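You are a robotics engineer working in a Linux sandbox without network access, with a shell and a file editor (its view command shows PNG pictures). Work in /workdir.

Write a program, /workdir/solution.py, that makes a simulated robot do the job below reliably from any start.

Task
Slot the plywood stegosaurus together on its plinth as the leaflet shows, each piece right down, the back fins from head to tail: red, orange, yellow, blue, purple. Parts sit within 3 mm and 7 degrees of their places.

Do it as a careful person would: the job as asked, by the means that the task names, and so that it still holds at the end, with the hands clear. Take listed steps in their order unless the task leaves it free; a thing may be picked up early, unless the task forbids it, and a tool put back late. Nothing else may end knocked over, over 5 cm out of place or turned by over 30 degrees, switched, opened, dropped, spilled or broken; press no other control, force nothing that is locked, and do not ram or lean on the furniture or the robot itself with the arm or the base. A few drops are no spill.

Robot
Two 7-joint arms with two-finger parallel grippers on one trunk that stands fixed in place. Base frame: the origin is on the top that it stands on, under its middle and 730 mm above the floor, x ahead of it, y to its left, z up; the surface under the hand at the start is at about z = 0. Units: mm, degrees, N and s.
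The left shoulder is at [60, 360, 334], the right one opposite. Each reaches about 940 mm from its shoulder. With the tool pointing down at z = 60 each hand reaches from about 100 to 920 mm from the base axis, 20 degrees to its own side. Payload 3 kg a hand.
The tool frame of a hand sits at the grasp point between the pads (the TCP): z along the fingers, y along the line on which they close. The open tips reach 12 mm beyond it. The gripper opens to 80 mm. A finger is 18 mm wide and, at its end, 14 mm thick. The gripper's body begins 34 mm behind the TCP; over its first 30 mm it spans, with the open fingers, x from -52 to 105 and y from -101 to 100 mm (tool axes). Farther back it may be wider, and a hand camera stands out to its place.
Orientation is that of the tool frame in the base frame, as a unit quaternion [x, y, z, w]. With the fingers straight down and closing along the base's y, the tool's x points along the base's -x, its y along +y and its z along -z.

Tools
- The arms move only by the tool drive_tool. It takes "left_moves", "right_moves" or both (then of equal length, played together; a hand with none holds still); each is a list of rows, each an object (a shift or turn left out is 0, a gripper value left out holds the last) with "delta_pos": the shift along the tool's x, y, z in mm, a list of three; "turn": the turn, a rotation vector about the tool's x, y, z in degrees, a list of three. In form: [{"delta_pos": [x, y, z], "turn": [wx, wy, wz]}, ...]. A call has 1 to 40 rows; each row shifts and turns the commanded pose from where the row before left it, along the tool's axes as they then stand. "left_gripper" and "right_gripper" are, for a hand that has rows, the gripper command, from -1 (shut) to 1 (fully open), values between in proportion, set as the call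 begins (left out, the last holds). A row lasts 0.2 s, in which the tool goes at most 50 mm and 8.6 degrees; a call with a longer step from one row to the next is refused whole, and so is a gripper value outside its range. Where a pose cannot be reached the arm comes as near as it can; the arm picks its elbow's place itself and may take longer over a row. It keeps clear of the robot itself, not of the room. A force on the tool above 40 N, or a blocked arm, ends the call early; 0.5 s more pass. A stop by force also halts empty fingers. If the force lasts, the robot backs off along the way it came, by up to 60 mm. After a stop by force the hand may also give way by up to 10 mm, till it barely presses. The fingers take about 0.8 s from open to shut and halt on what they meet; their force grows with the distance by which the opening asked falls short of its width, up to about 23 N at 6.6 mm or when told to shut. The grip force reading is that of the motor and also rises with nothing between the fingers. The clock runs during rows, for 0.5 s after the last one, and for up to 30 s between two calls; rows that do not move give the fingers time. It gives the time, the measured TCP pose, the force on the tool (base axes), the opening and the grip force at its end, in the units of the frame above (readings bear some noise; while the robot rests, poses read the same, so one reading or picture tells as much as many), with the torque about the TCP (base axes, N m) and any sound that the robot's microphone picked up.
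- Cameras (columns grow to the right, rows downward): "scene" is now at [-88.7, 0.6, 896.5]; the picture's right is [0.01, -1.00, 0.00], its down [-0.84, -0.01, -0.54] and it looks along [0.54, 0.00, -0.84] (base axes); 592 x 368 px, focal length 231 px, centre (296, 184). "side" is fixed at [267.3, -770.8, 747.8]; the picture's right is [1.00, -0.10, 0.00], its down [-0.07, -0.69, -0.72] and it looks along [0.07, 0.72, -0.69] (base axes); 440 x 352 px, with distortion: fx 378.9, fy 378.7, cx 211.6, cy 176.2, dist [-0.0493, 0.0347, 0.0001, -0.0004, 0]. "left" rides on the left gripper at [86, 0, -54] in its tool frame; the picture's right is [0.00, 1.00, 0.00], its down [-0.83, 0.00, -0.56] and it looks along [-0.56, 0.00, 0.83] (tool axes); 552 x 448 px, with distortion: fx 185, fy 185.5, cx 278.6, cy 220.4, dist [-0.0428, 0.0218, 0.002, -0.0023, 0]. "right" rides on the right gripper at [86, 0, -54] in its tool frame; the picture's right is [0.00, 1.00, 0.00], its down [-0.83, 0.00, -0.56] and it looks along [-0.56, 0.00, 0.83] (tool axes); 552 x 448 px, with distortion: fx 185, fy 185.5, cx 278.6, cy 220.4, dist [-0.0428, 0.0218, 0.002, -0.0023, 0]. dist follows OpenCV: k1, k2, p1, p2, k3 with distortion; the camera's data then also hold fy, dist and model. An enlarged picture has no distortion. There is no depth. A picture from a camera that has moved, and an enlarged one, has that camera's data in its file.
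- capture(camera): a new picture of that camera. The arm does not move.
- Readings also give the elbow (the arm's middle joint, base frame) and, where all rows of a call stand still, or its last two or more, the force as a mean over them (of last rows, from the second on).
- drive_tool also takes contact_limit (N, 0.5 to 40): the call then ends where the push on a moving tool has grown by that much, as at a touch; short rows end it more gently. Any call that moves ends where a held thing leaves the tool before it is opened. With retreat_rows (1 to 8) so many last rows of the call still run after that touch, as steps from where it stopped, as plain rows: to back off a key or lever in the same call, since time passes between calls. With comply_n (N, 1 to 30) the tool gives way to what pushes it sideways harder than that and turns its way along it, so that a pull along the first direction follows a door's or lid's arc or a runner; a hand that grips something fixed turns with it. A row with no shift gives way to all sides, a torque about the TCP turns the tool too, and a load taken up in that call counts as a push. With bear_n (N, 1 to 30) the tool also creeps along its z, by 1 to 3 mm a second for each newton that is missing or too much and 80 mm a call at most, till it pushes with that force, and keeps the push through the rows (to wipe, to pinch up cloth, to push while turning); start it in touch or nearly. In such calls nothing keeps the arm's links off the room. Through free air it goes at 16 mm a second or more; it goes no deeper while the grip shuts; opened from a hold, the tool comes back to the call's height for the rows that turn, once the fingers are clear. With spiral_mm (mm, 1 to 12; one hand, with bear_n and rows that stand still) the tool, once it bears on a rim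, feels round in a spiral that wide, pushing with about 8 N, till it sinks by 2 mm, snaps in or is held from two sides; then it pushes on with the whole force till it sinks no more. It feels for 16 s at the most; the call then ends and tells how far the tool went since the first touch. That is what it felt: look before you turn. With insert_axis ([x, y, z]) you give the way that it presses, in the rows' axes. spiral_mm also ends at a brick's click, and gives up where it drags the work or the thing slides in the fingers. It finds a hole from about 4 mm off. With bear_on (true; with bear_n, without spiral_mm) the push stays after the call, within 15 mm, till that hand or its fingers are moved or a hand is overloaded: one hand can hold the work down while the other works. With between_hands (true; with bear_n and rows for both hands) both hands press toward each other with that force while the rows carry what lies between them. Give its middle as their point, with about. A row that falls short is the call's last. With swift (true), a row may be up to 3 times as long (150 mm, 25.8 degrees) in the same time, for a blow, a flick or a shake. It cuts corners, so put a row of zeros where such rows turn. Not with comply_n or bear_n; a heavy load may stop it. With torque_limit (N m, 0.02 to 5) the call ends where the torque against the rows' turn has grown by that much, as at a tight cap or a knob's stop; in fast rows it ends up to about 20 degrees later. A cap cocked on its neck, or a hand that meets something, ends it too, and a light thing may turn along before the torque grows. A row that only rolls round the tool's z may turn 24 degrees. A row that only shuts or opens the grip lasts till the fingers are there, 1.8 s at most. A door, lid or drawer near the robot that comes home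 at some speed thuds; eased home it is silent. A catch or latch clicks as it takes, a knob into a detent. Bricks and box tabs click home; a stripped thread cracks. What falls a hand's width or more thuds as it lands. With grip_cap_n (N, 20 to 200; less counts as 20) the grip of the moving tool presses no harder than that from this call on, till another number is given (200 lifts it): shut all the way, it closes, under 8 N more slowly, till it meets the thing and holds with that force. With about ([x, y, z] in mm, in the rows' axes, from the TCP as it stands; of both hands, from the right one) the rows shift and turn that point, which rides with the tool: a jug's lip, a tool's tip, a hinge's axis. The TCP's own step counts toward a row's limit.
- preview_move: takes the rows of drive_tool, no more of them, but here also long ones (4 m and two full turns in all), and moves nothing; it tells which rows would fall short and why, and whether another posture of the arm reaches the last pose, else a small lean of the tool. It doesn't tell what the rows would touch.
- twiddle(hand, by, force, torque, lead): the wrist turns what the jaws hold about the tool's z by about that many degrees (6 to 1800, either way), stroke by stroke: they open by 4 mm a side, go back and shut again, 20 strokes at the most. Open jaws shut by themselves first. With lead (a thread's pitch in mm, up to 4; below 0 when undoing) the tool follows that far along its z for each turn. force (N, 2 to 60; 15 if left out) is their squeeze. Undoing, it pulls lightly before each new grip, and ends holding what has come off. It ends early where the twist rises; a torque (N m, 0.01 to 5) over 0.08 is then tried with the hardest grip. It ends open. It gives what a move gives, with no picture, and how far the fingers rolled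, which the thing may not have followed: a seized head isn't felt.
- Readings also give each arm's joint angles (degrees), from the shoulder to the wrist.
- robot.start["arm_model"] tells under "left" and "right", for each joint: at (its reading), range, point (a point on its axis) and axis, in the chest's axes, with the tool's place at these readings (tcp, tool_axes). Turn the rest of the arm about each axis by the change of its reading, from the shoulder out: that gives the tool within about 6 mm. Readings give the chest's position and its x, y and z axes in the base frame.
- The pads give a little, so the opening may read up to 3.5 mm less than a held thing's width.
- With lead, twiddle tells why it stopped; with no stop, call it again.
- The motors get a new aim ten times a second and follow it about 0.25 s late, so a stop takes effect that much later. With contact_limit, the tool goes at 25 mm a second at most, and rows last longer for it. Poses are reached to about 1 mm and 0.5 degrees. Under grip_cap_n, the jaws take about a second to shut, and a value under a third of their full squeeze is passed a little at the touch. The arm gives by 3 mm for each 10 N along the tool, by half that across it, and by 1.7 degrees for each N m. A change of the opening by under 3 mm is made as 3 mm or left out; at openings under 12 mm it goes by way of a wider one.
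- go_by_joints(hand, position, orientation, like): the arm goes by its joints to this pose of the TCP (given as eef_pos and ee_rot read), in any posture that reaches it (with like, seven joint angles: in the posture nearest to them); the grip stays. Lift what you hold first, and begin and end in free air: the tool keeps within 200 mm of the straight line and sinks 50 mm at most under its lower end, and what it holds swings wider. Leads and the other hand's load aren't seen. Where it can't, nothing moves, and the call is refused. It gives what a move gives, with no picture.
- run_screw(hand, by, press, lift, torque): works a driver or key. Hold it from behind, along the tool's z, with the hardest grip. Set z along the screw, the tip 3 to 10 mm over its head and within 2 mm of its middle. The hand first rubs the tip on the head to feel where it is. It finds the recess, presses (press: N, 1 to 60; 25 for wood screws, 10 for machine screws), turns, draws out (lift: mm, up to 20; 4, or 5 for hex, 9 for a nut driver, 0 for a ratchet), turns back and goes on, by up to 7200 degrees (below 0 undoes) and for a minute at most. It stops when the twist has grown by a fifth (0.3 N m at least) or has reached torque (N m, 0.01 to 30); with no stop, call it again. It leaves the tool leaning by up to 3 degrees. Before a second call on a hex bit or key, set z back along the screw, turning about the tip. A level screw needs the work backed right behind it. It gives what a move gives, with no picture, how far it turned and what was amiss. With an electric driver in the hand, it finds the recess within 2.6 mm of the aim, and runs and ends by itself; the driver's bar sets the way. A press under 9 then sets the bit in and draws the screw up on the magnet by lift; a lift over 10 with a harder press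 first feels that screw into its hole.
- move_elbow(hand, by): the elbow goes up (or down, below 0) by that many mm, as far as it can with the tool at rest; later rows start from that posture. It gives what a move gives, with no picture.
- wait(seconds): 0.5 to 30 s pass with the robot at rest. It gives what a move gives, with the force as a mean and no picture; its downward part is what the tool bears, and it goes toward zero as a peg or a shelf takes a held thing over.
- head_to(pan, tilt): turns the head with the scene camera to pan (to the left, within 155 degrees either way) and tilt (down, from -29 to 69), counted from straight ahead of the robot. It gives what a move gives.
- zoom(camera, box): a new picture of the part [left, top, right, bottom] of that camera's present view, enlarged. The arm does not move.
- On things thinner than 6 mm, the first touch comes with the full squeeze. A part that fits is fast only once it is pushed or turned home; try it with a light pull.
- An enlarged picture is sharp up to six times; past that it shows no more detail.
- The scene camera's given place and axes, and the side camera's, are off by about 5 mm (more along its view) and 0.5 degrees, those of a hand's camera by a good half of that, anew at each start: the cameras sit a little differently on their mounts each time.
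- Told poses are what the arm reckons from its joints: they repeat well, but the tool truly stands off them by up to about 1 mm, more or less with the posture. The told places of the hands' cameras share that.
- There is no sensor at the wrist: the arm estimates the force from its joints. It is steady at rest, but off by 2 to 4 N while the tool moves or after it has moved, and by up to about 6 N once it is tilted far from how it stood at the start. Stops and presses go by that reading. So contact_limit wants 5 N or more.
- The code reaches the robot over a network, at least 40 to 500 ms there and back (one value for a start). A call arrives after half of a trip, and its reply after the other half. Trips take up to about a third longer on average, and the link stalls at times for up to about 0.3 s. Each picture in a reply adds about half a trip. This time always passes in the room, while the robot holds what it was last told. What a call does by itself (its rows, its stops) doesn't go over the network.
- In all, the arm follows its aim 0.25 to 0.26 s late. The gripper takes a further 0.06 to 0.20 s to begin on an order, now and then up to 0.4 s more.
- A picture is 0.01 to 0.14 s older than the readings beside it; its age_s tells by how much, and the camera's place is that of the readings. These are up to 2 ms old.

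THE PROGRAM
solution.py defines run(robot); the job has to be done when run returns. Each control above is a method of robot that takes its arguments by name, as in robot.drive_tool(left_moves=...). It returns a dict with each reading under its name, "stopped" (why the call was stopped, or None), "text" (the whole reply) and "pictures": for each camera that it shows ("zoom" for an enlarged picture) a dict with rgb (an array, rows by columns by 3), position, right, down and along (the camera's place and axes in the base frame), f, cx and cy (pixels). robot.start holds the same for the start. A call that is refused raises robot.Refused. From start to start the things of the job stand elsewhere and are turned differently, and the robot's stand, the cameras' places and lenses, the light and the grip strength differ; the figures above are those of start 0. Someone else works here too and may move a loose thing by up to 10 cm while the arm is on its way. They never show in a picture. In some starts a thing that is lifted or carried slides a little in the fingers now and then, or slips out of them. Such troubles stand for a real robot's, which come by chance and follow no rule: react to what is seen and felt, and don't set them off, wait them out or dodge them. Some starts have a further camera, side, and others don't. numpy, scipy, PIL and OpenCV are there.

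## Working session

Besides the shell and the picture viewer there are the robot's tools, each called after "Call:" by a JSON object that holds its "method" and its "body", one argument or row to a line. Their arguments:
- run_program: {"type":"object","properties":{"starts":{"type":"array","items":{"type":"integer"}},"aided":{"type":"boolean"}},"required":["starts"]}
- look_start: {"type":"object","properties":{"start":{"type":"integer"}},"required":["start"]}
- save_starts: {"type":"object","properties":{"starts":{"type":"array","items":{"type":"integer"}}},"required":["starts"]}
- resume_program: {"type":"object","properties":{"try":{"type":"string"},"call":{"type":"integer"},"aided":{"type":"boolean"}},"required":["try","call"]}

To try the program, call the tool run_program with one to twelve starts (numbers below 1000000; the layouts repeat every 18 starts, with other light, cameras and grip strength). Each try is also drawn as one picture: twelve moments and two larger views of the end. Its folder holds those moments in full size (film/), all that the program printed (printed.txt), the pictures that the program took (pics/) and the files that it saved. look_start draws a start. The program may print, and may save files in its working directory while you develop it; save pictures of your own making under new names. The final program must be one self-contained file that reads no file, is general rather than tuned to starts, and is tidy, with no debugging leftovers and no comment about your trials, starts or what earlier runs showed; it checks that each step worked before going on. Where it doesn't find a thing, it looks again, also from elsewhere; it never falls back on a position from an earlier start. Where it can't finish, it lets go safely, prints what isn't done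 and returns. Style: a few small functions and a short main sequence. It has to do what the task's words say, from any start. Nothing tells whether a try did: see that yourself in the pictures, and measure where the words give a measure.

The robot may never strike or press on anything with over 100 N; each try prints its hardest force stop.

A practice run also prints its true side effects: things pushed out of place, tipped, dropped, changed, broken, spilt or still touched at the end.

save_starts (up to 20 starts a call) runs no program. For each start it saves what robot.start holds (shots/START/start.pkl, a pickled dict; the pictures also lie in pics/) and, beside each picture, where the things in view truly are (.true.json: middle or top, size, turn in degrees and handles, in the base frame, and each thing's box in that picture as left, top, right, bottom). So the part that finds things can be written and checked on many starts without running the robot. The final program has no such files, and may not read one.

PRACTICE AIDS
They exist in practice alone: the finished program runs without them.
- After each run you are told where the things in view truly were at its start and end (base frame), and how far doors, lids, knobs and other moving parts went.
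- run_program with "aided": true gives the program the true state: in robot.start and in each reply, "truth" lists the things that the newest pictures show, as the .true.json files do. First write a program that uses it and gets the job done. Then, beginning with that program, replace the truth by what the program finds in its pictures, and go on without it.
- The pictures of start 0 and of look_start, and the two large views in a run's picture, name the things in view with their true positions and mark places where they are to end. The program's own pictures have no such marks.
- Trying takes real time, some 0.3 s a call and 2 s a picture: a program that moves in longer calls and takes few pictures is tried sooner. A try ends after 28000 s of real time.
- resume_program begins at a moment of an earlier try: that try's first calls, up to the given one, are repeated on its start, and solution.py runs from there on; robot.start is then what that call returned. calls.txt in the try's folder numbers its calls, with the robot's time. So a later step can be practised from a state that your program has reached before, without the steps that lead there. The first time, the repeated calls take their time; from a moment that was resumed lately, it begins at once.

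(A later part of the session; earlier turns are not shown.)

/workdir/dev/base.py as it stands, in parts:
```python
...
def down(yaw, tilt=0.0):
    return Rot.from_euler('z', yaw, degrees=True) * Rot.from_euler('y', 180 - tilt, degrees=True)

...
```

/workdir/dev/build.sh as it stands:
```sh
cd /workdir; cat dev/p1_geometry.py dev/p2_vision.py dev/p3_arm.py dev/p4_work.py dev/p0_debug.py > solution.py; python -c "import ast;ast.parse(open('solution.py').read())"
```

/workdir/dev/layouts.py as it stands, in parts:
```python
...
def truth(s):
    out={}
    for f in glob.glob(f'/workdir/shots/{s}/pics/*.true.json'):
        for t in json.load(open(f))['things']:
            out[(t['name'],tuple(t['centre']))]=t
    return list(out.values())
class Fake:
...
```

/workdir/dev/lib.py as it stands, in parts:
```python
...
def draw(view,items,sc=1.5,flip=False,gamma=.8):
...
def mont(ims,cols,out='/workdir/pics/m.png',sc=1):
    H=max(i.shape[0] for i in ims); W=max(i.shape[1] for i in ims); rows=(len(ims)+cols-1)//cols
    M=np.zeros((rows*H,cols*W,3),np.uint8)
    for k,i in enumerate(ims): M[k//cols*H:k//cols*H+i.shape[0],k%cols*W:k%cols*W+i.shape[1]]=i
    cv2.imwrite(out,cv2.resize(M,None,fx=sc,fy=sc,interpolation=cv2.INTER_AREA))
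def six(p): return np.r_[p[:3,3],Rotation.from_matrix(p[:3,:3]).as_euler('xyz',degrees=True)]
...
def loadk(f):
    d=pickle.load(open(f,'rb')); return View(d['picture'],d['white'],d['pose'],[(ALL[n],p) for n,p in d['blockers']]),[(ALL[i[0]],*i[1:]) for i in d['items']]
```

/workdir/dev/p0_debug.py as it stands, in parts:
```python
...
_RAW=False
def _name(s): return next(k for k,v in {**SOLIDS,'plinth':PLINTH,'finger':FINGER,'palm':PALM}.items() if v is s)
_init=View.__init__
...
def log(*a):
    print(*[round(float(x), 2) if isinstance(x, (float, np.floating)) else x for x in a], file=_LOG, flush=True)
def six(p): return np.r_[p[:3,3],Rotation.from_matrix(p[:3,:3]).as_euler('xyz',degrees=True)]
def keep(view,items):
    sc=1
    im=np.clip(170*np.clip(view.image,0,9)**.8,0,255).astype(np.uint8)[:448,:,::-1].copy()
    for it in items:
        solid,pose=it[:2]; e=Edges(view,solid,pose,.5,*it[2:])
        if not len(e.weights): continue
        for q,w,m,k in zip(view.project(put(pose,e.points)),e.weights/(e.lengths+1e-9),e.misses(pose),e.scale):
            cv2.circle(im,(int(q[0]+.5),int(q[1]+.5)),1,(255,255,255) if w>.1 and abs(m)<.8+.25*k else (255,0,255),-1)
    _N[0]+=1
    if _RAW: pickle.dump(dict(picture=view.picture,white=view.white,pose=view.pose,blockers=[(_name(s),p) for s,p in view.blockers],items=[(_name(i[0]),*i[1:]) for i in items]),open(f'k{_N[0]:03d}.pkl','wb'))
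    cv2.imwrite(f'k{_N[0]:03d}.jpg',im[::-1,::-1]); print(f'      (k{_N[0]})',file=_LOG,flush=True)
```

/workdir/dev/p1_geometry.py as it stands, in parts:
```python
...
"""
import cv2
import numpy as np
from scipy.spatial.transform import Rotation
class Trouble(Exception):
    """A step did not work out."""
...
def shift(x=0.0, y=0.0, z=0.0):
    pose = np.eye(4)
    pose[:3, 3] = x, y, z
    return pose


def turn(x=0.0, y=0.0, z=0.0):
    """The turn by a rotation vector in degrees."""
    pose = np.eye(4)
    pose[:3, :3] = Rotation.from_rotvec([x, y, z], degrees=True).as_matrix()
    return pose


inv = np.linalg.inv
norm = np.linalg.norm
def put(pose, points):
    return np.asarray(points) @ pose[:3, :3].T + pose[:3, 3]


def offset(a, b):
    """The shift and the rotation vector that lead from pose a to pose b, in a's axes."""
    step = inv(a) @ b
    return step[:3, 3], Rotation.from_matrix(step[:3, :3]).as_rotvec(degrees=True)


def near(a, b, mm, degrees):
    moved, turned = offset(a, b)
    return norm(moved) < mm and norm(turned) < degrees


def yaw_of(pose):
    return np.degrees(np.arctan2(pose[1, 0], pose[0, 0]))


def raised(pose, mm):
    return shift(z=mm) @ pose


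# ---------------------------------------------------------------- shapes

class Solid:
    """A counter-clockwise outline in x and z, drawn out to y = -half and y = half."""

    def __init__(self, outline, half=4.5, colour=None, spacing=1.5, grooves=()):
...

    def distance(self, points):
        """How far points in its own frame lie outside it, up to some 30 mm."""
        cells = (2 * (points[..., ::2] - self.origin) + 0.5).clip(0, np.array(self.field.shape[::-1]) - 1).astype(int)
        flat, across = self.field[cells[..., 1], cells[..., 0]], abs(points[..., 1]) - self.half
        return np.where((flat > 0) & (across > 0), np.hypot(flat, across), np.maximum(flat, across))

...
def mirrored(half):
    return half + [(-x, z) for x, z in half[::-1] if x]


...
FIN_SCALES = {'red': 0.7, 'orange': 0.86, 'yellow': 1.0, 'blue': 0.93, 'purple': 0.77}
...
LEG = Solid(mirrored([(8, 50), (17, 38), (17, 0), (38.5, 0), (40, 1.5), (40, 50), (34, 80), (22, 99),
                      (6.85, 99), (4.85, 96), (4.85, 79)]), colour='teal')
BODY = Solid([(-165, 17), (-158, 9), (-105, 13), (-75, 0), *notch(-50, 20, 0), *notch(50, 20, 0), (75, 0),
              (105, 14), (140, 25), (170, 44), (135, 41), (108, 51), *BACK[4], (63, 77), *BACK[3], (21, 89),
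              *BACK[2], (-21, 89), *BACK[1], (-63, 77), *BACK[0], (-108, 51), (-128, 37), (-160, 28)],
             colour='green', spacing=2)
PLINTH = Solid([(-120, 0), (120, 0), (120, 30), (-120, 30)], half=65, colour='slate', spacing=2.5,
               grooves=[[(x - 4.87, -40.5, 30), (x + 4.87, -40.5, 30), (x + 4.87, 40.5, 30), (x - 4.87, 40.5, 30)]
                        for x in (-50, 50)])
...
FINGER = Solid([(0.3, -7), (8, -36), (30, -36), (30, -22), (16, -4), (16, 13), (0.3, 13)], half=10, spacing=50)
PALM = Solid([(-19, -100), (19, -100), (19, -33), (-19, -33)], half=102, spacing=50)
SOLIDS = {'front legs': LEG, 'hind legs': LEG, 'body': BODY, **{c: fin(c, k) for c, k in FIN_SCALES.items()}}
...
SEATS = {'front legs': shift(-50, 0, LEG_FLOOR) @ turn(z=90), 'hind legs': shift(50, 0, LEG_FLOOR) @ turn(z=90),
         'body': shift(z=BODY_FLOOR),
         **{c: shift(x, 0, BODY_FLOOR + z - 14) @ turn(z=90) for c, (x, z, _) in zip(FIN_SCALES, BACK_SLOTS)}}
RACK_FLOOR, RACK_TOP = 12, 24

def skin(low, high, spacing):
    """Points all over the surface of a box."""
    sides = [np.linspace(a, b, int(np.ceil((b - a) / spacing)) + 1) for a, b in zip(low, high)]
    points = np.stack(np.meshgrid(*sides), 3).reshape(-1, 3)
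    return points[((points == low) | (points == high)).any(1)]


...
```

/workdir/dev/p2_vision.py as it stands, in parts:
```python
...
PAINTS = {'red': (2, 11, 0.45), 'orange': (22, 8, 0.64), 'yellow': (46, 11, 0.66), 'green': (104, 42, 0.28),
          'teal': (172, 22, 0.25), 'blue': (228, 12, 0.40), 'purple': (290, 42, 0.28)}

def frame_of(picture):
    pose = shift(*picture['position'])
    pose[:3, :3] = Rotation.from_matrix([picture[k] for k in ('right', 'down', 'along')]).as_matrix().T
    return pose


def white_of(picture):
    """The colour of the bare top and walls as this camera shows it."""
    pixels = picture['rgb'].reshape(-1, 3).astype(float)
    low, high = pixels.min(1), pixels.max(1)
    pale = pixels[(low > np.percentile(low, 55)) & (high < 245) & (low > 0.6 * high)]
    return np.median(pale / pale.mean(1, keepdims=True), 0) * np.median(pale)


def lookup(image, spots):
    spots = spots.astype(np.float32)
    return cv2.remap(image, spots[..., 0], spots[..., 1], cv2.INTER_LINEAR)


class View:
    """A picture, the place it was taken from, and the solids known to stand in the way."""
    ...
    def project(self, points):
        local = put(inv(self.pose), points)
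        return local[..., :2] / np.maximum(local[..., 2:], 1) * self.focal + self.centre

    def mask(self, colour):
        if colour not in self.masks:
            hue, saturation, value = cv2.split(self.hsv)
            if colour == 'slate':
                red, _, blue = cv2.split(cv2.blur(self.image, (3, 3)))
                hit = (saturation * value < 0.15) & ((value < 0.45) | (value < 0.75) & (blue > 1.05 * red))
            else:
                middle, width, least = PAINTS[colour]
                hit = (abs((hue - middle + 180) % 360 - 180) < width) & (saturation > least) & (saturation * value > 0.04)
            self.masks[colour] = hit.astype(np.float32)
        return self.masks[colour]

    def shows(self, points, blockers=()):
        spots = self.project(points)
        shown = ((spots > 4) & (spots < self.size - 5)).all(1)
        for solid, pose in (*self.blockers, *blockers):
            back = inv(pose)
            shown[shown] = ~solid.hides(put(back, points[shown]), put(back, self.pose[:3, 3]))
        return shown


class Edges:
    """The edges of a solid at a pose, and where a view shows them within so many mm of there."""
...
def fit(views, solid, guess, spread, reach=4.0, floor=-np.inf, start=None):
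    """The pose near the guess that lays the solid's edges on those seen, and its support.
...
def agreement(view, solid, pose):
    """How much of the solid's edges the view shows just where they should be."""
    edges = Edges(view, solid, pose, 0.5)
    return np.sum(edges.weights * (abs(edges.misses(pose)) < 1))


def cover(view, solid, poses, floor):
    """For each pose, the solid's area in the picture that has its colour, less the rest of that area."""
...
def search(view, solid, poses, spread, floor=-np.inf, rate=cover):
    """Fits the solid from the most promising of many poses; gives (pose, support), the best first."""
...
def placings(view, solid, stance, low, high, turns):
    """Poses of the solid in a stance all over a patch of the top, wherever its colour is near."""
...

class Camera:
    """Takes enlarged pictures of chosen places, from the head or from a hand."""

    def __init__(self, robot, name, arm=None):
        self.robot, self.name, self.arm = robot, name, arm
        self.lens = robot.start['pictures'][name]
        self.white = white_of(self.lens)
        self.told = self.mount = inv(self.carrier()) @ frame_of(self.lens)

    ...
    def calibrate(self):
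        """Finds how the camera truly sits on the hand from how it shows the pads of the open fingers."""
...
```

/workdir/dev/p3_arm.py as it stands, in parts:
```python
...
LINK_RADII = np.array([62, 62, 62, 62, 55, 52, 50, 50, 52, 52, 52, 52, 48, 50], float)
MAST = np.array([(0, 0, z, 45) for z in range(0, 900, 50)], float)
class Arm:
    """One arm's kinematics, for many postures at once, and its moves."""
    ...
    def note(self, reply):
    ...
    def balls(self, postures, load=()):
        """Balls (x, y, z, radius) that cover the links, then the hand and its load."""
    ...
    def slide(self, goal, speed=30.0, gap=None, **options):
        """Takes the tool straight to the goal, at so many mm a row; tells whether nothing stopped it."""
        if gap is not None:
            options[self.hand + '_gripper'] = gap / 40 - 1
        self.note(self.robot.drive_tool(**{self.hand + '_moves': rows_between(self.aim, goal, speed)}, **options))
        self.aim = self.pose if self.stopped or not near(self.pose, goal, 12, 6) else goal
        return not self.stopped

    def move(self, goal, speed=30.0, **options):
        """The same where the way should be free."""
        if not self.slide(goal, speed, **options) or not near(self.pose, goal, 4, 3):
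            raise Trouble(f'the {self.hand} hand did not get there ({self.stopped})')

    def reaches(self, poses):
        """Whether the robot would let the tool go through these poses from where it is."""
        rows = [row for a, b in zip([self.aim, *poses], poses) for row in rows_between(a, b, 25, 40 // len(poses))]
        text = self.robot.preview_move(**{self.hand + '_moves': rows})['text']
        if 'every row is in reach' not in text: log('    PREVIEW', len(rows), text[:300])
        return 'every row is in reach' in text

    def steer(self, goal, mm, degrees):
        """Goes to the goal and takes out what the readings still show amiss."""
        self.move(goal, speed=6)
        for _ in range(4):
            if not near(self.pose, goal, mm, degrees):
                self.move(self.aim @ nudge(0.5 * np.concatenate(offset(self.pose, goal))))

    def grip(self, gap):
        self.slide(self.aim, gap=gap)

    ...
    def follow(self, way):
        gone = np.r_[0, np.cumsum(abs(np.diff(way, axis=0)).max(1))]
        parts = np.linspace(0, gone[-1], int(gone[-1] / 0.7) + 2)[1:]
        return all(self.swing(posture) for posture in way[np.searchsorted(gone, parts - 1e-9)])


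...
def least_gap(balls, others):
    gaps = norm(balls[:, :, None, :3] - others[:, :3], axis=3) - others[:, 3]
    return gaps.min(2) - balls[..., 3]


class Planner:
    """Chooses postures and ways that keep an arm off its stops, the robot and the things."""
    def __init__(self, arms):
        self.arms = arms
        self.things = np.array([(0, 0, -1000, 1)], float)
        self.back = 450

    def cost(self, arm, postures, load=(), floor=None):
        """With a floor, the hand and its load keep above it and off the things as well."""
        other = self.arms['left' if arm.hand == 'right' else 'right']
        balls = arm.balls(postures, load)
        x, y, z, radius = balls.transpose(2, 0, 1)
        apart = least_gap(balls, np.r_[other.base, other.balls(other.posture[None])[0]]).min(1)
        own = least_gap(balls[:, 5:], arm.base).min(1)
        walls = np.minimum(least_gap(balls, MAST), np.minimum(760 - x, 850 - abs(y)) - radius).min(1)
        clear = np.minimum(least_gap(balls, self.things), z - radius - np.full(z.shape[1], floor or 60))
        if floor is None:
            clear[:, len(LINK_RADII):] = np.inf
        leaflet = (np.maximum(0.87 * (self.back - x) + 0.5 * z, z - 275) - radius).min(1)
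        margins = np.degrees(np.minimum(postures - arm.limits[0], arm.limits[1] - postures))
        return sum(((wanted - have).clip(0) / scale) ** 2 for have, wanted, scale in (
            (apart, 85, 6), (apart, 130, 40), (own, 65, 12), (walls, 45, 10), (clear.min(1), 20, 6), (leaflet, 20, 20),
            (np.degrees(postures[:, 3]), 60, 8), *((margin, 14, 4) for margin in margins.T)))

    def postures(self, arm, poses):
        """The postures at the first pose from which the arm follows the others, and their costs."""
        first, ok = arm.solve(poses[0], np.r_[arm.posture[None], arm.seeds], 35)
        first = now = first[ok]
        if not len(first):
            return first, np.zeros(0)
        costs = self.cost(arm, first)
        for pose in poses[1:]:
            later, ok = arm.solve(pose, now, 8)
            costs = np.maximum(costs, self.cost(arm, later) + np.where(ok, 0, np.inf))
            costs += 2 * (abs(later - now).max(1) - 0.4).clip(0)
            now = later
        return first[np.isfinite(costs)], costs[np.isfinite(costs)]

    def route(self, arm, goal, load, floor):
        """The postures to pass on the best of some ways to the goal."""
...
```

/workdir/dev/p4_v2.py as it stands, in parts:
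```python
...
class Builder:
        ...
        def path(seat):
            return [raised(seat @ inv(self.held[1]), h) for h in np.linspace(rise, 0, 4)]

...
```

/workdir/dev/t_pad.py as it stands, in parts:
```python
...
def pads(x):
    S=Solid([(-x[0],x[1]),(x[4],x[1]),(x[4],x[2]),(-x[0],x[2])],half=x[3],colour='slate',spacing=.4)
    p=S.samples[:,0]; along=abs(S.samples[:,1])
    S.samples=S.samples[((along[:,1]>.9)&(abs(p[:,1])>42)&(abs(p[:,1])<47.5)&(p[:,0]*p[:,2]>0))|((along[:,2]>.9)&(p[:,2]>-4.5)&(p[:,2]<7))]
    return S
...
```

```bash
cd /workdir; for s in 8 10; do echo == $s; sed -n '/options front legs/,$p' runs/021_start$s/log.txt | grep -v "^travel\|  seen" | cut -c1-150 | sed -n '/options body/,$p' | head -32; done
```

```text
== 8
options body [(5.8, 'l'), (5.8, 'l')]
  chose left [ 451.13  -33.19   10.4     0.23   -0.23 -102.05] [  0.   0.  63. 180.   0. 180.]
  close [ 446.11  -40.78   12.48   -0.22    0.26 -101.96] 1.0 [ 0.34 -0.13  0.23 -0.12 -0.02 -0.01]
  gripped 8.9 [0.3 1.3 1.9] [ 0.03 -0.41  0.38 -0.2  -0.1  -0.19]
  hold [0.35 0.03 0.5  0.02 0.02 0.08] 1.0 124.36 8.9
  hold [-0.09  0.05  0.04  0.    0.04  0.  ] 1.0 101.8 8.9
  seat [289.48  51.33  -0.01  -0.15   0.24 -90.01] 0.78
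  hold [-0.07 -0.03 -0.04 -0.02  0.05 -0.  ] 1.0 105.16 8.9
  seat [289.44  51.12   0.29  -0.09   0.27 -90.04] 0.67
      (k4)
  down [ 0.08  0.31  0.51 -0.07  0.01 -0.28] [0.3 0.2 1.4]
  seated [-0.46 -0.17  0.52 -0.01  0.05 -0.27] 0.99
options red [(0.0, 'l'), (1.0, 'l'), (1.2, 'l'), (2.0, 'l'), (122.5, 'l'), (392.2, 'l')]
  chose left [ 256.77 -165.5    11.96    0.22    0.49   25.72] [ 20.    0.   40.6 180.  -30.  180. ]
  close [ 251.96 -174.96   12.26    0.05    0.25   26.11] 1.0 [ 0.11  0.28 -0.01 -0.05  0.13 -0.03]
TROUBLE red the left hand did not get there (stopped in row 4 (left hand): the force on the tool changed by as much as was asked; the commanded pose n
options red [(1.0, 'l'), (1.2, 'l'), (1.5, 'l'), (2.0, 'l'), (173.5, 'l'), (466.7, 'l')]
  chose left [ 251.98 -175.27   12.27    0.1     0.12   26.14] [ 20.    0.   40.6 180.  -30.  180. ]
  close [ 252.08 -175.07   12.31    0.08    0.21   26.14] 0.99 [ 0.44  0.05  0.28  0.   -0.13  0.06]
TROUBLE red the left hand did not get there (stopped in row 6 (left hand): the force on the tool changed by as much as was asked; the commanded pose n
options red [(1.1, 'l'), (1.2, 'l'), (1.5, 'l'), (2.0, 'l'), (170.1, 'l'), (462.8, 'l')]
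  chose left [ 251.7  -175.31   12.04    0.08    0.34   26.08] [ 20.    0.   40.6 180.  -30.  180. ]
  close [ 252.09 -175.19   12.4     0.08    0.23   26.12] 0.99 [-0.02 -0.34  0.42  0.03  0.11  0.02]
TROUBLE red the left hand did not get there (stopped in row 6 (left hand): the force on the tool changed by as much as was asked; the commanded pose n
== 10
options body [(3.3, 'r'), (3.5, 'r')]
  chose right [ 425.49 -210.56   10.82    0.27    1.16  -88.69] [  0.   0.  63. 180.   0. 180.]
  close [ 429.95 -212.27   12.85   -0.12   -0.01  -89.33] 1.0 [-0.18 -0.11  0.28 -0.07  0.06  0.03]
  gripped 9.0 [0.2 0.9 1.8] [-0.14 -0.08  0.05  0.04  0.01  0.02]
  hold [ 0.06  0.04  0.47  0.06 -0.18 -0.  ] 1.0 128.89 9.0
  hold [ 0.02 -0.12 -0.03 -0.06  0.   -0.02] 0.99 102.01 9.0
  seat [ 289.06 -149.51    0.21   -0.07    0.04  -89.87] 0.73
  hold [ 0.05  0.1   0.08  0.08 -0.06  0.  ] 0.99 108.23 9.0
  seat [ 289.   -149.31    0.47   -0.01   -0.    -89.87] 0.71
  down [ 0.23  0.22  0.36 -0.07 -0.24 -0.16] [1.8 0.2 0.3]
  seated [ 0.1   0.11  0.28 -0.11 -0.   -0.11] 1.0
options red [(0.0, 'r'), (2.0, 'r'), (inf, 'r'), (inf, 'r'), (inf, 'r'), (inf, 'r')]
  chose right [ 259.83 -368.91   11.87   -0.15    0.18   -2.55] [ 20.    0.   40.6 180.  -30.  180. ]
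  close [ 264.47 -371.71   12.29    0.15   -0.37   -1.37] 0.97 [-0.35  0.03  0.19 -0.15 -0.2   0.05]
  gripped 8.8 [3.3 1.8 5.5] [-0.18  0.2  -0.89 -0.27  0.17  0.26]
  hold [-0.94 -0.21 -0.51 -0.21 -0.5   0.17] 0.98 80.5 8.8
  hold [-0.2  -0.04 -0.03 -0.04  0.31 -0.03] 0.99 85.55 8.8
  seat [ 291.24 -147.39    2.2     0.51    0.37  -91.81] 0.32
      (k2)
TROUBLE red its seat is not to be seen [310.  -65.1 236.2] 8.8
  hold [ 0.03 -0.03  0.01 -0.05 -0.03  0.01] 0.98 86.32 8.8
  seat [ 291.33 -147.76    2.21    0.6     0.33  -91.82] 0.32
      (k3)
TROUBLE red its seat is not to be seen [309.7 -65.  237. ] 8.8
  hold [-0.01 -0.02 -0.   -0.03  0.01  0.  ] 0.98 85.95 8.8
  seat [ 291.51 -147.75    1.94    0.61    0.31  -91.82] 0.32
      (k4)
TROUBLE red its seat is not to be seen [309.8 -64.8 237. ] 8.8
```

```bash
cd /workdir && python - <<'E'
p='dev/p1_geometry.py'; s=open(p).read()
a=s.index("\n\ndef skin(low")
s=s[:a]+'''RACKS = [Solid(mirrored([(x, 0), (x, RACK_TOP)]), half=y, colour='wood', spacing=2.5)
         for x, y in ((118, 35), (80, 30), (58, 50))]

TIP = Solid([(0, -6), (9, -9), (14, -20), (14, -34), (26.5, -34), (26.5, -21), (14, -4), (14, 9.5), (0, 9.5)], half=9.3)
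HAND = [Solid(mirrored([(31, -100), (31, -60), (19, -55), (19, -34)]), half=102, spacing=50),
        Solid([(-54, -80), (105, -80), (105, -38), (-54, -40)], half=19, spacing=50),
        Solid(mirrored([(46, -190), (46, -100)]), half=46, spacing=50)]


def hand_parts(tool, gap, finger=TIP):
    return [(finger, tool @ turn(z=a) @ shift(gap / 2)) for a in (90, -90)] + [(part, tool) for part in HAND]


def hand_skin(gap):
    return np.concatenate([put(pose, part.skin(5 if part is TIP else 9)) for part, pose in hand_parts(np.eye(4), gap)])


def clearance(points, poses, things, top=0.0):
    """For each of the poses, how far the points that ride with it stay off the things and the top, up to 25 mm."""
    poses, points = np.reshape(poses, (-1, 4, 4)), points.astype(np.float32)
    least = np.minimum((poses[:, 2, :3] @ points.T + poses[:, 2, 3:]).min(1) - top, 25)
    span = norm(points, axis=1).max()
    for solid, place in things:
        local = (inv(place) @ poses).astype(np.float32)
        close = np.flatnonzero((norm(local[:, :3, 3] - solid.middle, axis=1) < span + solid.radius + 25) & (least > -9))
        for part in np.array_split(close, len(close) // 200 + 1):
            moved = points @ local[part, :3, :3].transpose(0, 2, 1) + local[part, None, :3, 3]
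            least[part] = np.minimum(least[part], solid.distance(moved).min(1))
    return least
'''
s=s.replace("""    def distance(self, points):""","""    @cache
    def skin(self, spacing):
        \"\"\"Points all over its surface.\"\"\"
        rim = [start + t * side for start, side in zip(self.outline, self.sides)
               for t in np.linspace(0, 1, int(norm(side) / spacing) + 1, endpoint=False)]
        face = np.argwhere(self.field[::2 * spacing, ::2 * spacing] < -1)[:, ::-1] * spacing + self.origin
        levels = np.linspace(-self.half, self.half, int(2 * self.half / spacing) + 2)
        return np.array([(x, y, z) for x, z in rim for y in levels] + [(x, y, z) for x, z in face for y in levels[[0, -1]]])

    def distance(self, points):""")
s=s.replace("import cv2\n","from functools import cache\nfrom typing import NamedTuple\n\nimport cv2\n")
open(p,'w').write(s)
p='dev/p2_vision.py'; s=open(p).read()
s=s.replace("""            else:
                middle, width, least = PAINTS[colour]
                hit = (abs((hue - middle + 180) % 360 - 180) < width) & (saturation > least) & (saturation * value > 0.04)
""","""            else:
                middle, width, least = PAINTS[colour]
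                hit = (abs((hue - middle + 180) % 360 - 180) < width) & (saturation > least) & (saturation * value > 0.04)
                hit &= (saturation < 0.7) | (colour != 'wood')
""")
s=s.replace("'purple': (290, 42, 0.28)}","'purple': (290, 42, 0.28), 'wood': (34, 11, 0.27)}")
open(p,'w').write(s)
E
cat > dev/t_rack.py <<'E'
exec(open('/workdir/dev/lib.py').read())
sys.path.insert(0,'/workdir/dev'); from layouts import *
print(len(hand_skin(22)))
ims=[]
for s in range(0,18,3):
    st=Fake(s).start
    for cam in ('left',):
        pic=st['pictures'][cam]; v=View(pic,white_of(pic),frame_of(pic))
        im=draw(v,[],1); m=v.mask('wood')>0; im2=im.copy(); im2[m]=(255,0,255); ims+= [im2]
for f in (1,2,4):
    v,_=loadk(f'runs/017_start0/k{f:03d}.pkl'); items=[]
    for R in RACKS:
        t=time.time()
        r=search(v,R,placings(v,R,np.eye(4),(70,-720),(560,640),range(0,180,6)),(10,10,1,.3,.3,10),2)[:1]
        for p,su in r: print(f,R.half,six(p),round(su,2),round(time.time()-t,1)); items.append((R,p,2))
    ims.append(draw(v,items,1))
mont(ims,3)
E
python dev/t_rack.py
```

```text
2352
1 30 [423.6   15.52  -0.03   0.02   0.01  96.72] 0.37 0.5
1 50 [240.91 203.65  -0.53  -0.01  -0.01 106.65] 0.39 0.8
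2 35 [433.66 -20.39   0.02  -0.01   0.    96.69] 0.03 0.3
2 30 [424.48  16.89  -0.42  -0.04  -0.03  96.72] 0.07 0.6
4 35 [415.82  52.72   0.01   0.02  -0.01  96.69] 0.36 0.4
4 30 [425.12  15.69   0.53   0.02   0.01  96.67] 0.71 0.6
4 50 [440.86  53.12   0.     0.    -0.    96.54] 0.1 1.0
```

View /workdir/pics/m.png

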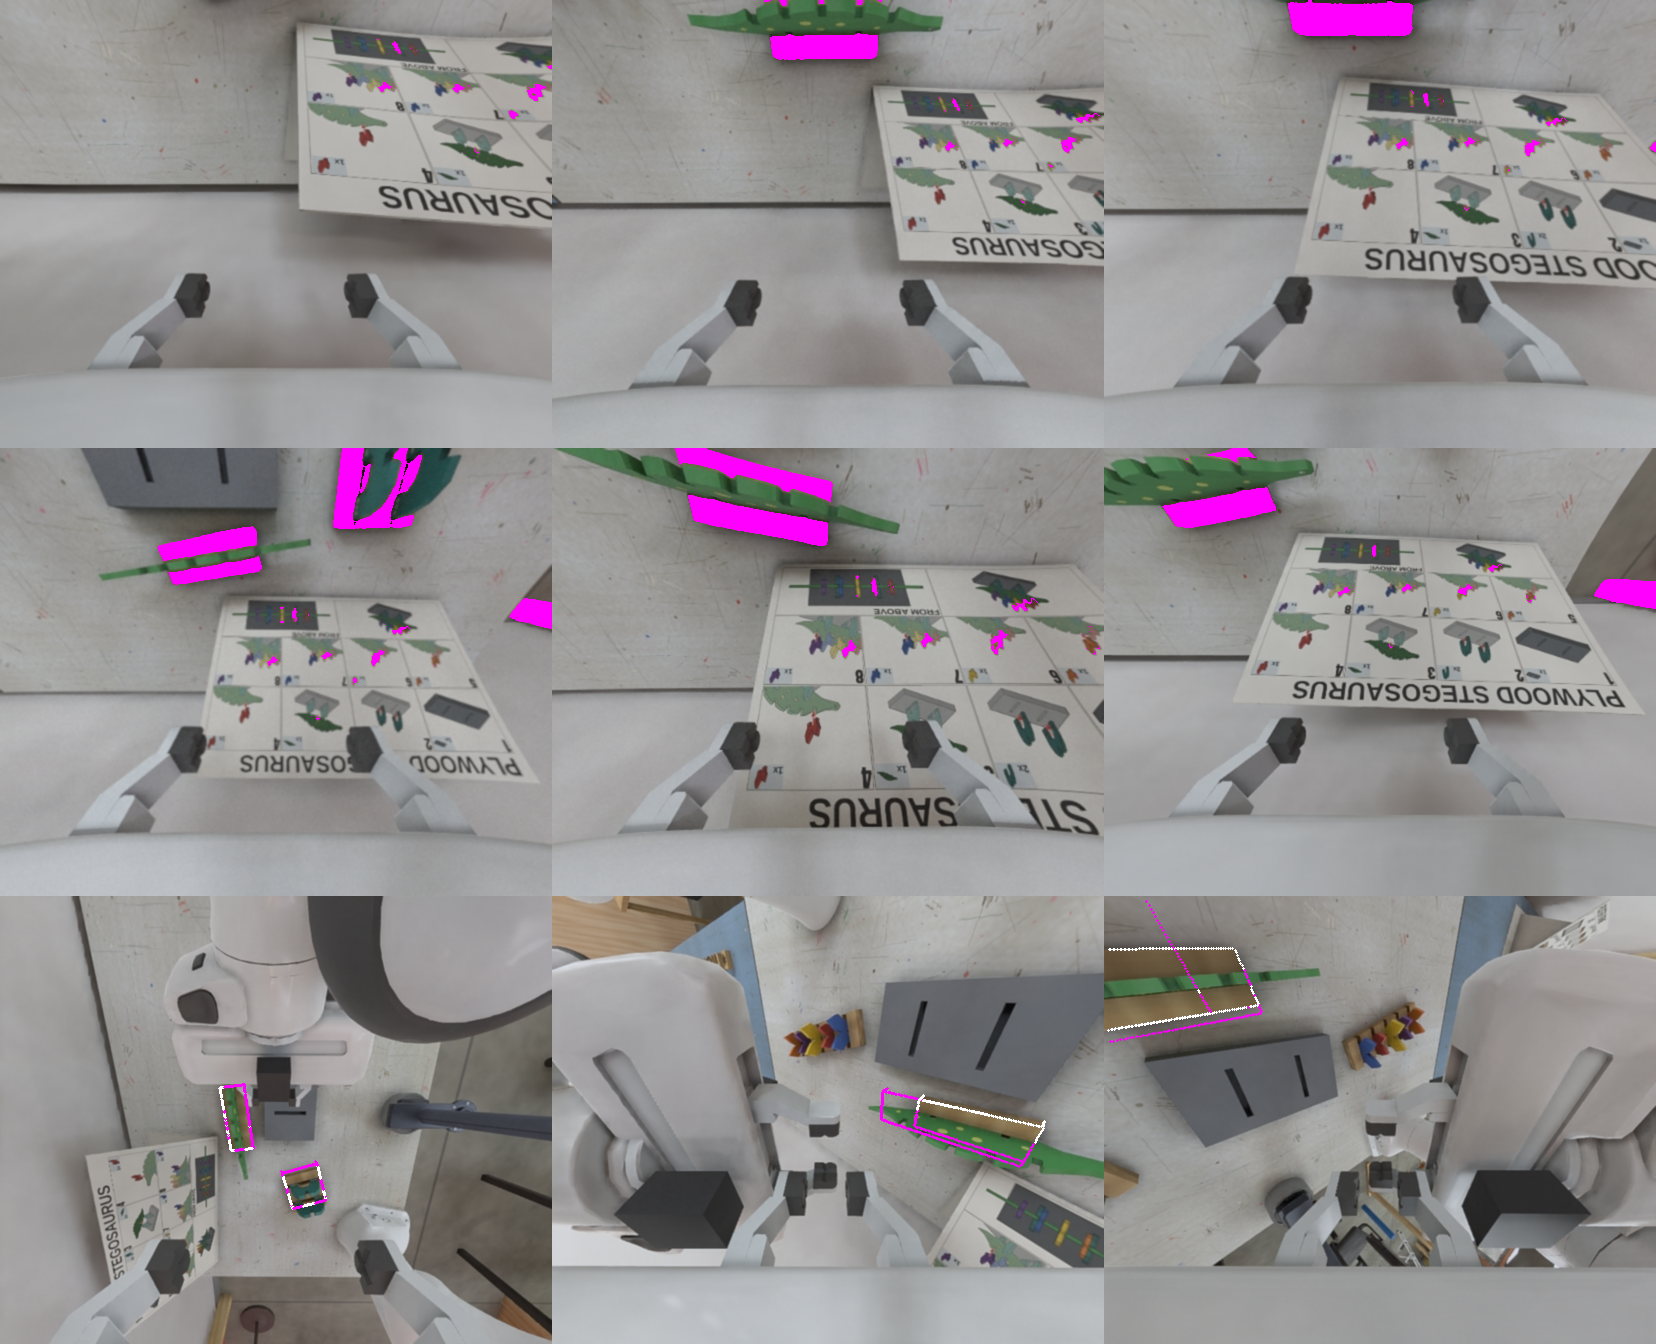

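```bash
cd /workdir && python - <<'E'
p='dev/p1_geometry.py'; s=open(p).read()
a=s.index("RACKS = ["); b=s.index("\nTIP = ")
s=s[:a]+'''RACKS = {solid: Solid(mirrored([(x, 0), (x, RACK_TOP)]), half=30, spacing=50)
         for solid, x in zip(SOLIDS.values(), (50, 50, 80, 35, 35, 35, 35, 35))}
'''+s[b:]
s=s.replace('''def hand_parts(tool, gap, finger=TIP):
    return [(finger, tool''','''def hand_parts(tool, gap):
    return [(TIP, tool''').replace("def hand_skin(gap):","@cache\ndef hand_skin(gap):")
s=s.replace('''def raised(pose, mm):
    return shift(z=mm) @ pose
''','''def raised(pose, mm):
    return shift(z=mm) @ pose


def line(a, b, count=None):
    """Poses from a to b, which differ in place only."""
    step = (b - a)[:3, 3]
    return [shift(*(t * step)) @ a for t in np.linspace(0, 1, count or int(norm(step) / 7) + 2)]
''')
open(p,'w').write(s)

p='dev/p2_vision.py'; s=open(p).read()
s=s.replace("                hit &= (saturation < 0.7) | (colour != 'wood')\n","").replace(", 'wood': (34, 11, 0.27)}","}")
s=s.replace('''    def shows(self, points, blockers=()):''','''    def account_for(self, things):
        """Takes known things as standing in the way, and their colour as explained."""
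        self.blockers += things
        for solid, pose in self.blockers:
            if solid is LEG and (put(inv(self.pose) @ pose, solid.corners)[..., 2] > 20).all():
                for rim in self.project(put(pose, solid.corners)).astype(np.int32):
                    cv2.fillPoly(self.mask(solid.colour), [rim], 0.3)
                    cv2.polylines(self.mask(solid.colour), [rim], True, 0.3, int(4 * self.focal / norm(self.pose[:3, 3] - pose[:3, 3])) + 2)

    def shows(self, points, blockers=()):''')
s=s.replace('''class Camera:''','''def stains(view, solid, spot):
    """Places near a spot of the top where the view shows much of the solid's colour, the likeliest first."""
    reach = np.arange(-330, 331, 3)
    places = np.stack([*np.meshgrid(spot[0] + reach, spot[1] + reach), np.full((len(reach),) * 2, 20)], 2)
    size = int(solid.radius / 3) | 1
    share = cv2.blur((lookup(view.mask(solid.colour), view.project(places)) > 0.5).astype(np.float32), (size, size))
    share *= np.exp(-(norm(places[..., :2] - spot[:2], axis=2) / 300) ** 2) * (places[..., 0] < 580)
    found = []
    while len(found) < 2 and share.max() > 0.06:
        found.append((share.max(), places.reshape(-1, 3)[share.argmax()]))
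        share[norm(places - found[-1][1], axis=2) < solid.radius + 40] = 0
    return found


def tumble(views, solid, spot):
    """The pose at which the views show a solid that lies or leans any way near the spot, and its support."""
    rng, reach = np.random.default_rng(0), solid.radius + 70
    cloud = rng.uniform((-reach, -reach, 0), (reach, reach, 210), (400, 500, 3)) + (*spot[:2], 0)
    votes = sum(lookup(view.mask(solid.colour), view.project(cloud)) for view in views)
    cloud = cloud[votes >= np.sort(votes, None)[-60] - 0.2]
    turns = Rotation.concatenate([Rotation.random(2500, random_state=rng), Rotation.from_euler(
        'xz', np.c_[rng.choice((-90, 90), 1500), rng.uniform(0, 360, 1500)], degrees=True)])
    middles = rng.choice(cloud, len(turns)) + turns.apply(solid.middle - rng.choice(solid.patches[:, 0], len(turns)))

    def rate(turns, middles):
        poses = np.tile(np.eye(4), (len(turns), 1, 1))
        poses[:, :3, :3], poses[:, :3, 3] = turns.as_matrix(), middles - turns.apply(solid.middle)
        poses[:, 2, 3] = np.maximum(poses[:, 2, 3], -(poses[:, 2, :3] @ solid.corners.reshape(-1, 3).T).min(1))
        return poses, sum(cover(view, solid, poses, -np.inf) for view in views)

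    best = np.argsort(-rate(turns, middles)[1])[:60]
    for count, scale in zip((60, 50, 40, 30, 24, 18, 14, 12, 10, 10), np.geomspace(0.25, 0.025, 10)):
        parents = np.repeat(best[:count], 40)
        noise = scale * rng.normal(size=(len(parents), 6)) * (np.arange(len(parents)) % 40 > 0)[:, None]
        turns = turns[parents] * Rotation.from_rotvec(noise[:, :3] * (1, 40 / max(solid.radius, 40), 40 / max(solid.radius, 40)))
        middles = middles[parents] + 25 * noise[:, 3:]
        poses, scores = rate(turns, middles)
        best = scores.reshape(count, 40).argmax(1) + 40 * np.arange(count)
        best = best[np.argsort(-scores[best])]
    fits = [fit(views, solid, pose, (6,) * 6, 4)[0] for pose in poses[best[:5]]]
    pose = max(fits, key=lambda pose: sum(agreement(view, solid, pose) for view in views))
    return fit(views, solid, pose, (6,) * 6, 2)


class Camera:''')
open(p,'w').write(s)

p='dev/p3_arm.py'; s=open(p).read()
s=s.replace('''    def cost(self, arm, postures, load=(), floor=None):
        """With a floor, the hand and its load keep above it and off the things as well."""
        other = self.arms['left' if arm.hand == 'right' else 'right']
''','''    def other(self, arm):
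        return self.arms['left' if arm.hand == 'right' else 'right']

    def cost(self, arm, postures, load=(), floor=None, meeting=None):
        """With a floor, the hand and its load keep above it and off the things as well.

        Meeting is a posture of the other arm in which the two hands are meant to come close.
        """
        other = self.other(arm)
''')
s=s.replace('''        apart = least_gap(balls, np.r_[other.base, other.balls(other.posture[None])[0]]).min(1)
''','''        posture, count = (other.posture, None) if meeting is None else (meeting, len(LINK_RADII) - 1)
        apart = least_gap(balls[:, :count], np.r_[other.base, other.balls(posture[None])[0, :count]]).min(1)
''')
s=s.replace("def postures(self, arm, poses):","def postures(self, arm, poses, meeting=None):").replace("costs = self.cost(arm, first)","costs = self.cost(arm, first, meeting=meeting)").replace("self.cost(arm, later) +","self.cost(arm, later, meeting=meeting) +")
s=s.replace("        self.back = 450\n","").replace("self.back - x","450 - x")
open(p,'w').write(s)
E
cat > dev/p4_work.py <<'E'

# ---------------------------------------------------------------- grasps

class Grasp(NamedTuple):
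    """The tool in a piece's frame, the width between its pads, and how much the grasp is disliked."""
    tool: np.ndarray
    width: int
    dislike: float

    @property
    def opening(self):
        return min(80, self.width + 11)


PLY = 9


def by_faces(x, z, lean, dislike):
    """Grasps of both faces at x, z, from all round; best is the lean toward +x, with the camera on top."""
    return [Grasp(shift(x, 0, z) @ turn(y=180 + lean + more) @ turn(z=90 - 90 * side), PLY,
                  dislike + min(abs(more) / 10, 8) + 1.5 * (side * (x + lean + more) < 0))
            for more in range(-180, 180, 15) for side in (1, -1)]


def by_edges(x, z, angle, width, dislike):
    """Pinches across the outline at x, z, for a piece that lies on a face; the tips stop short of that face."""
    across = shift(x, 0, z) @ turn(y=-angle) @ turn(x=-90) @ turn(z=-90)
    return [Grasp(across @ turn(y=face) @ shift(z=0.7 - 13.1 * np.cos(np.radians(abs(tilt) - 43.5))) @ turn(y=tilt)
                  @ turn(z=side), round(width), dislike + abs(tilt) / 12)
            for face in (0, 180) for tilt in (0, 20, -20, 35, -35) for side in (0, 180)]


@cache
def grasps(name):
    """All ways to hold a piece at which the hand keeps off it, the best first."""
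    if name == 'body':
        faces = [(0, 63, 0, 0), (21, 64, 15, 4), (-21, 64, -15, 4), (63, 50, 30, 8), (-63, 50, -30, 8), (0, 24, 180, 6)]
        edges = [(84, 34, 90, 64, 4), (-84, 34, 90, 64, 4), (-142, 22, 100, 24, 8), (122, 32, 90, 29, 9)]
    elif 'legs' in name:
        faces = [(0, 72, 0, 0), (9, 73, 25, 0.5), (12, 72, 45, 1.5), (16, 72, 60, 3), (26, 56, 75, 5), (28, 22, 120, 7)]
        edges = [(28.5, 22, 0, 23, 2), (28.5, 10, 0, 23, 3)]
    else:
        k = FIN_SCALES[name]
        faces = [(20, min(44, 14 + 38 * k), 30, 0), (18, 40, 0, 1), (22, 45, 55, 2), (23 * k, 14 + 24 * k, 75, 4),
                 (0, 22, 0, 6), (12, 9, 135, 7)]
        edges = [(0, 5, 0, 39, 2), (24.5 * k, 14 + 28.5 * k, 138, 30 * k, 4)]
    every = [g for face in faces for g in by_faces(*face)] + [g for edge in edges for g in by_edges(*edge)]
    return sorted((g for g in every if clearance(hand_skin(g.opening), g.tool, [(SOLIDS[name], np.eye(4))], -np.inf) > 3),
                  key=lambda grasp: grasp.dislike)


def both_ways(name, pose):
    return [pose] if name == 'body' else [pose, pose @ turn(z=180)]


def can_share(first, second):
    """Whether a second hand can come in along its fingers while the first holds the piece, both in its frame."""
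    way = line(second.tool, second.tool @ shift(z=-70))
    return clearance(hand_skin(second.opening), way, hand_parts(first.tool, first.opening), -np.inf).min() > 4


def meetings(first, second, side):
    """Poses of a piece at which two hands with these grasps come at it from above and from their own sides."""
    a, b = -first.tool[:3, 2], -second.tool[:3, 2]
    level = np.eye(4)
    level[:3, :3] = Rotation.align_vectors([(0, side, 0), (0, 0, 1)], [a - b, a + b + 0.01], [np.inf, 1])[0].as_matrix()
    return [shift(x, 0, 300) @ turn(z=yaw) @ turn(y=roll) @ level @ shift(*-first.tool[:3, 3])
            for x, roll, yaw in product((330, 400), (0, 35, -35, 70, -70), (0, 25, -25))]


def box_round(pose, solid, margin):
    return put(pose, solid.corners).reshape(-1, 1, 3) + margin * np.array(list(product((-1, 1), repeat=3)))


def balls_of(solid, pose):
    points = put(pose, solid.patches[::max(1, len(solid.patches) // 24), 0] * (1, 0, 1))
    return np.c_[points, np.full(len(points), 14)]


# ---------------------------------------------------------------- the work

AREA = np.array([(70, -720), (560, 640)])
SWEEP = [(300, -420), (320, -160), (320, 100), (300, 360), (180, -100), (180, 150), (440, -300), (440, 0), (250, -620)]
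UPRIGHT = (10, 10, 0.7, 1.5, 1.5, 10)
IN_HAND = (10, 0.5, 10, 0.5, 10, 0.5)
SLIDES = np.array([shift(x, 0, z) @ turn(y=a) for x, z, a in product(range(-16, 17, 2), range(-16, 17, 2), range(-30, 31, 3))])
SWINGS = np.array([shift(z=5) @ turn(y=a) @ shift(z=-5) for a in range(-120, 121, 4)])
RELEASE, TOO_COSTLY = 16, 60


class Builder:
    def __init__(self, robot):
        self.robot = robot
        self.arms = {hand: Arm(robot, hand) for hand in ('left', 'right')}
        self.cameras = {hand: Camera(robot, hand, arm) for hand, arm in self.arms.items()}
        self.scene = Camera(robot, 'scene')
        self.planner = Planner(self.arms)
        self.plinth, self.seated, self.loose, self.racks = None, [], {}, {}
        self.arm, self.held, self.grasp = self.arms['left'], None, None
        self.last_place, self.spoilt = None, []

    # -- what is where

    def model(self, but=None):
        """The plinth and what is seated on it."""
        places = {'plinth': (PLINTH, np.eye(4)), **{name: (SOLIDS[name], SEATS[name]) for name in self.seated}}
        return [(solid, self.plinth @ place) for name, (solid, place) in places.items()
                if name != but and self.plinth is not None]

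    def strewn(self, but=None):
        """The loose pieces and their racks."""
        return [(SOLIDS[name], pose) for name, pose in self.loose.items() if name != but] + list(self.racks.values())

    def things(self, but=None):
        return self.model(but) + self.strewn(but)

    def load(self):
        return SOLIDS[self.held], self.arm.pose @ inv(self.grasp.tool)

    def above(self, tool, name=None, grasp=None):
        """The tool's pose raised till the hand, and a piece in that grasp, are well over all things."""
        points = np.r_[hand_skin(80), put(inv(grasp.tool), SOLIDS[name].skin(5))] if grasp else hand_skin(80)
        ceiling = max([115] + [put(pose, solid.corners)[..., 2].max() for solid, pose in self.things()])
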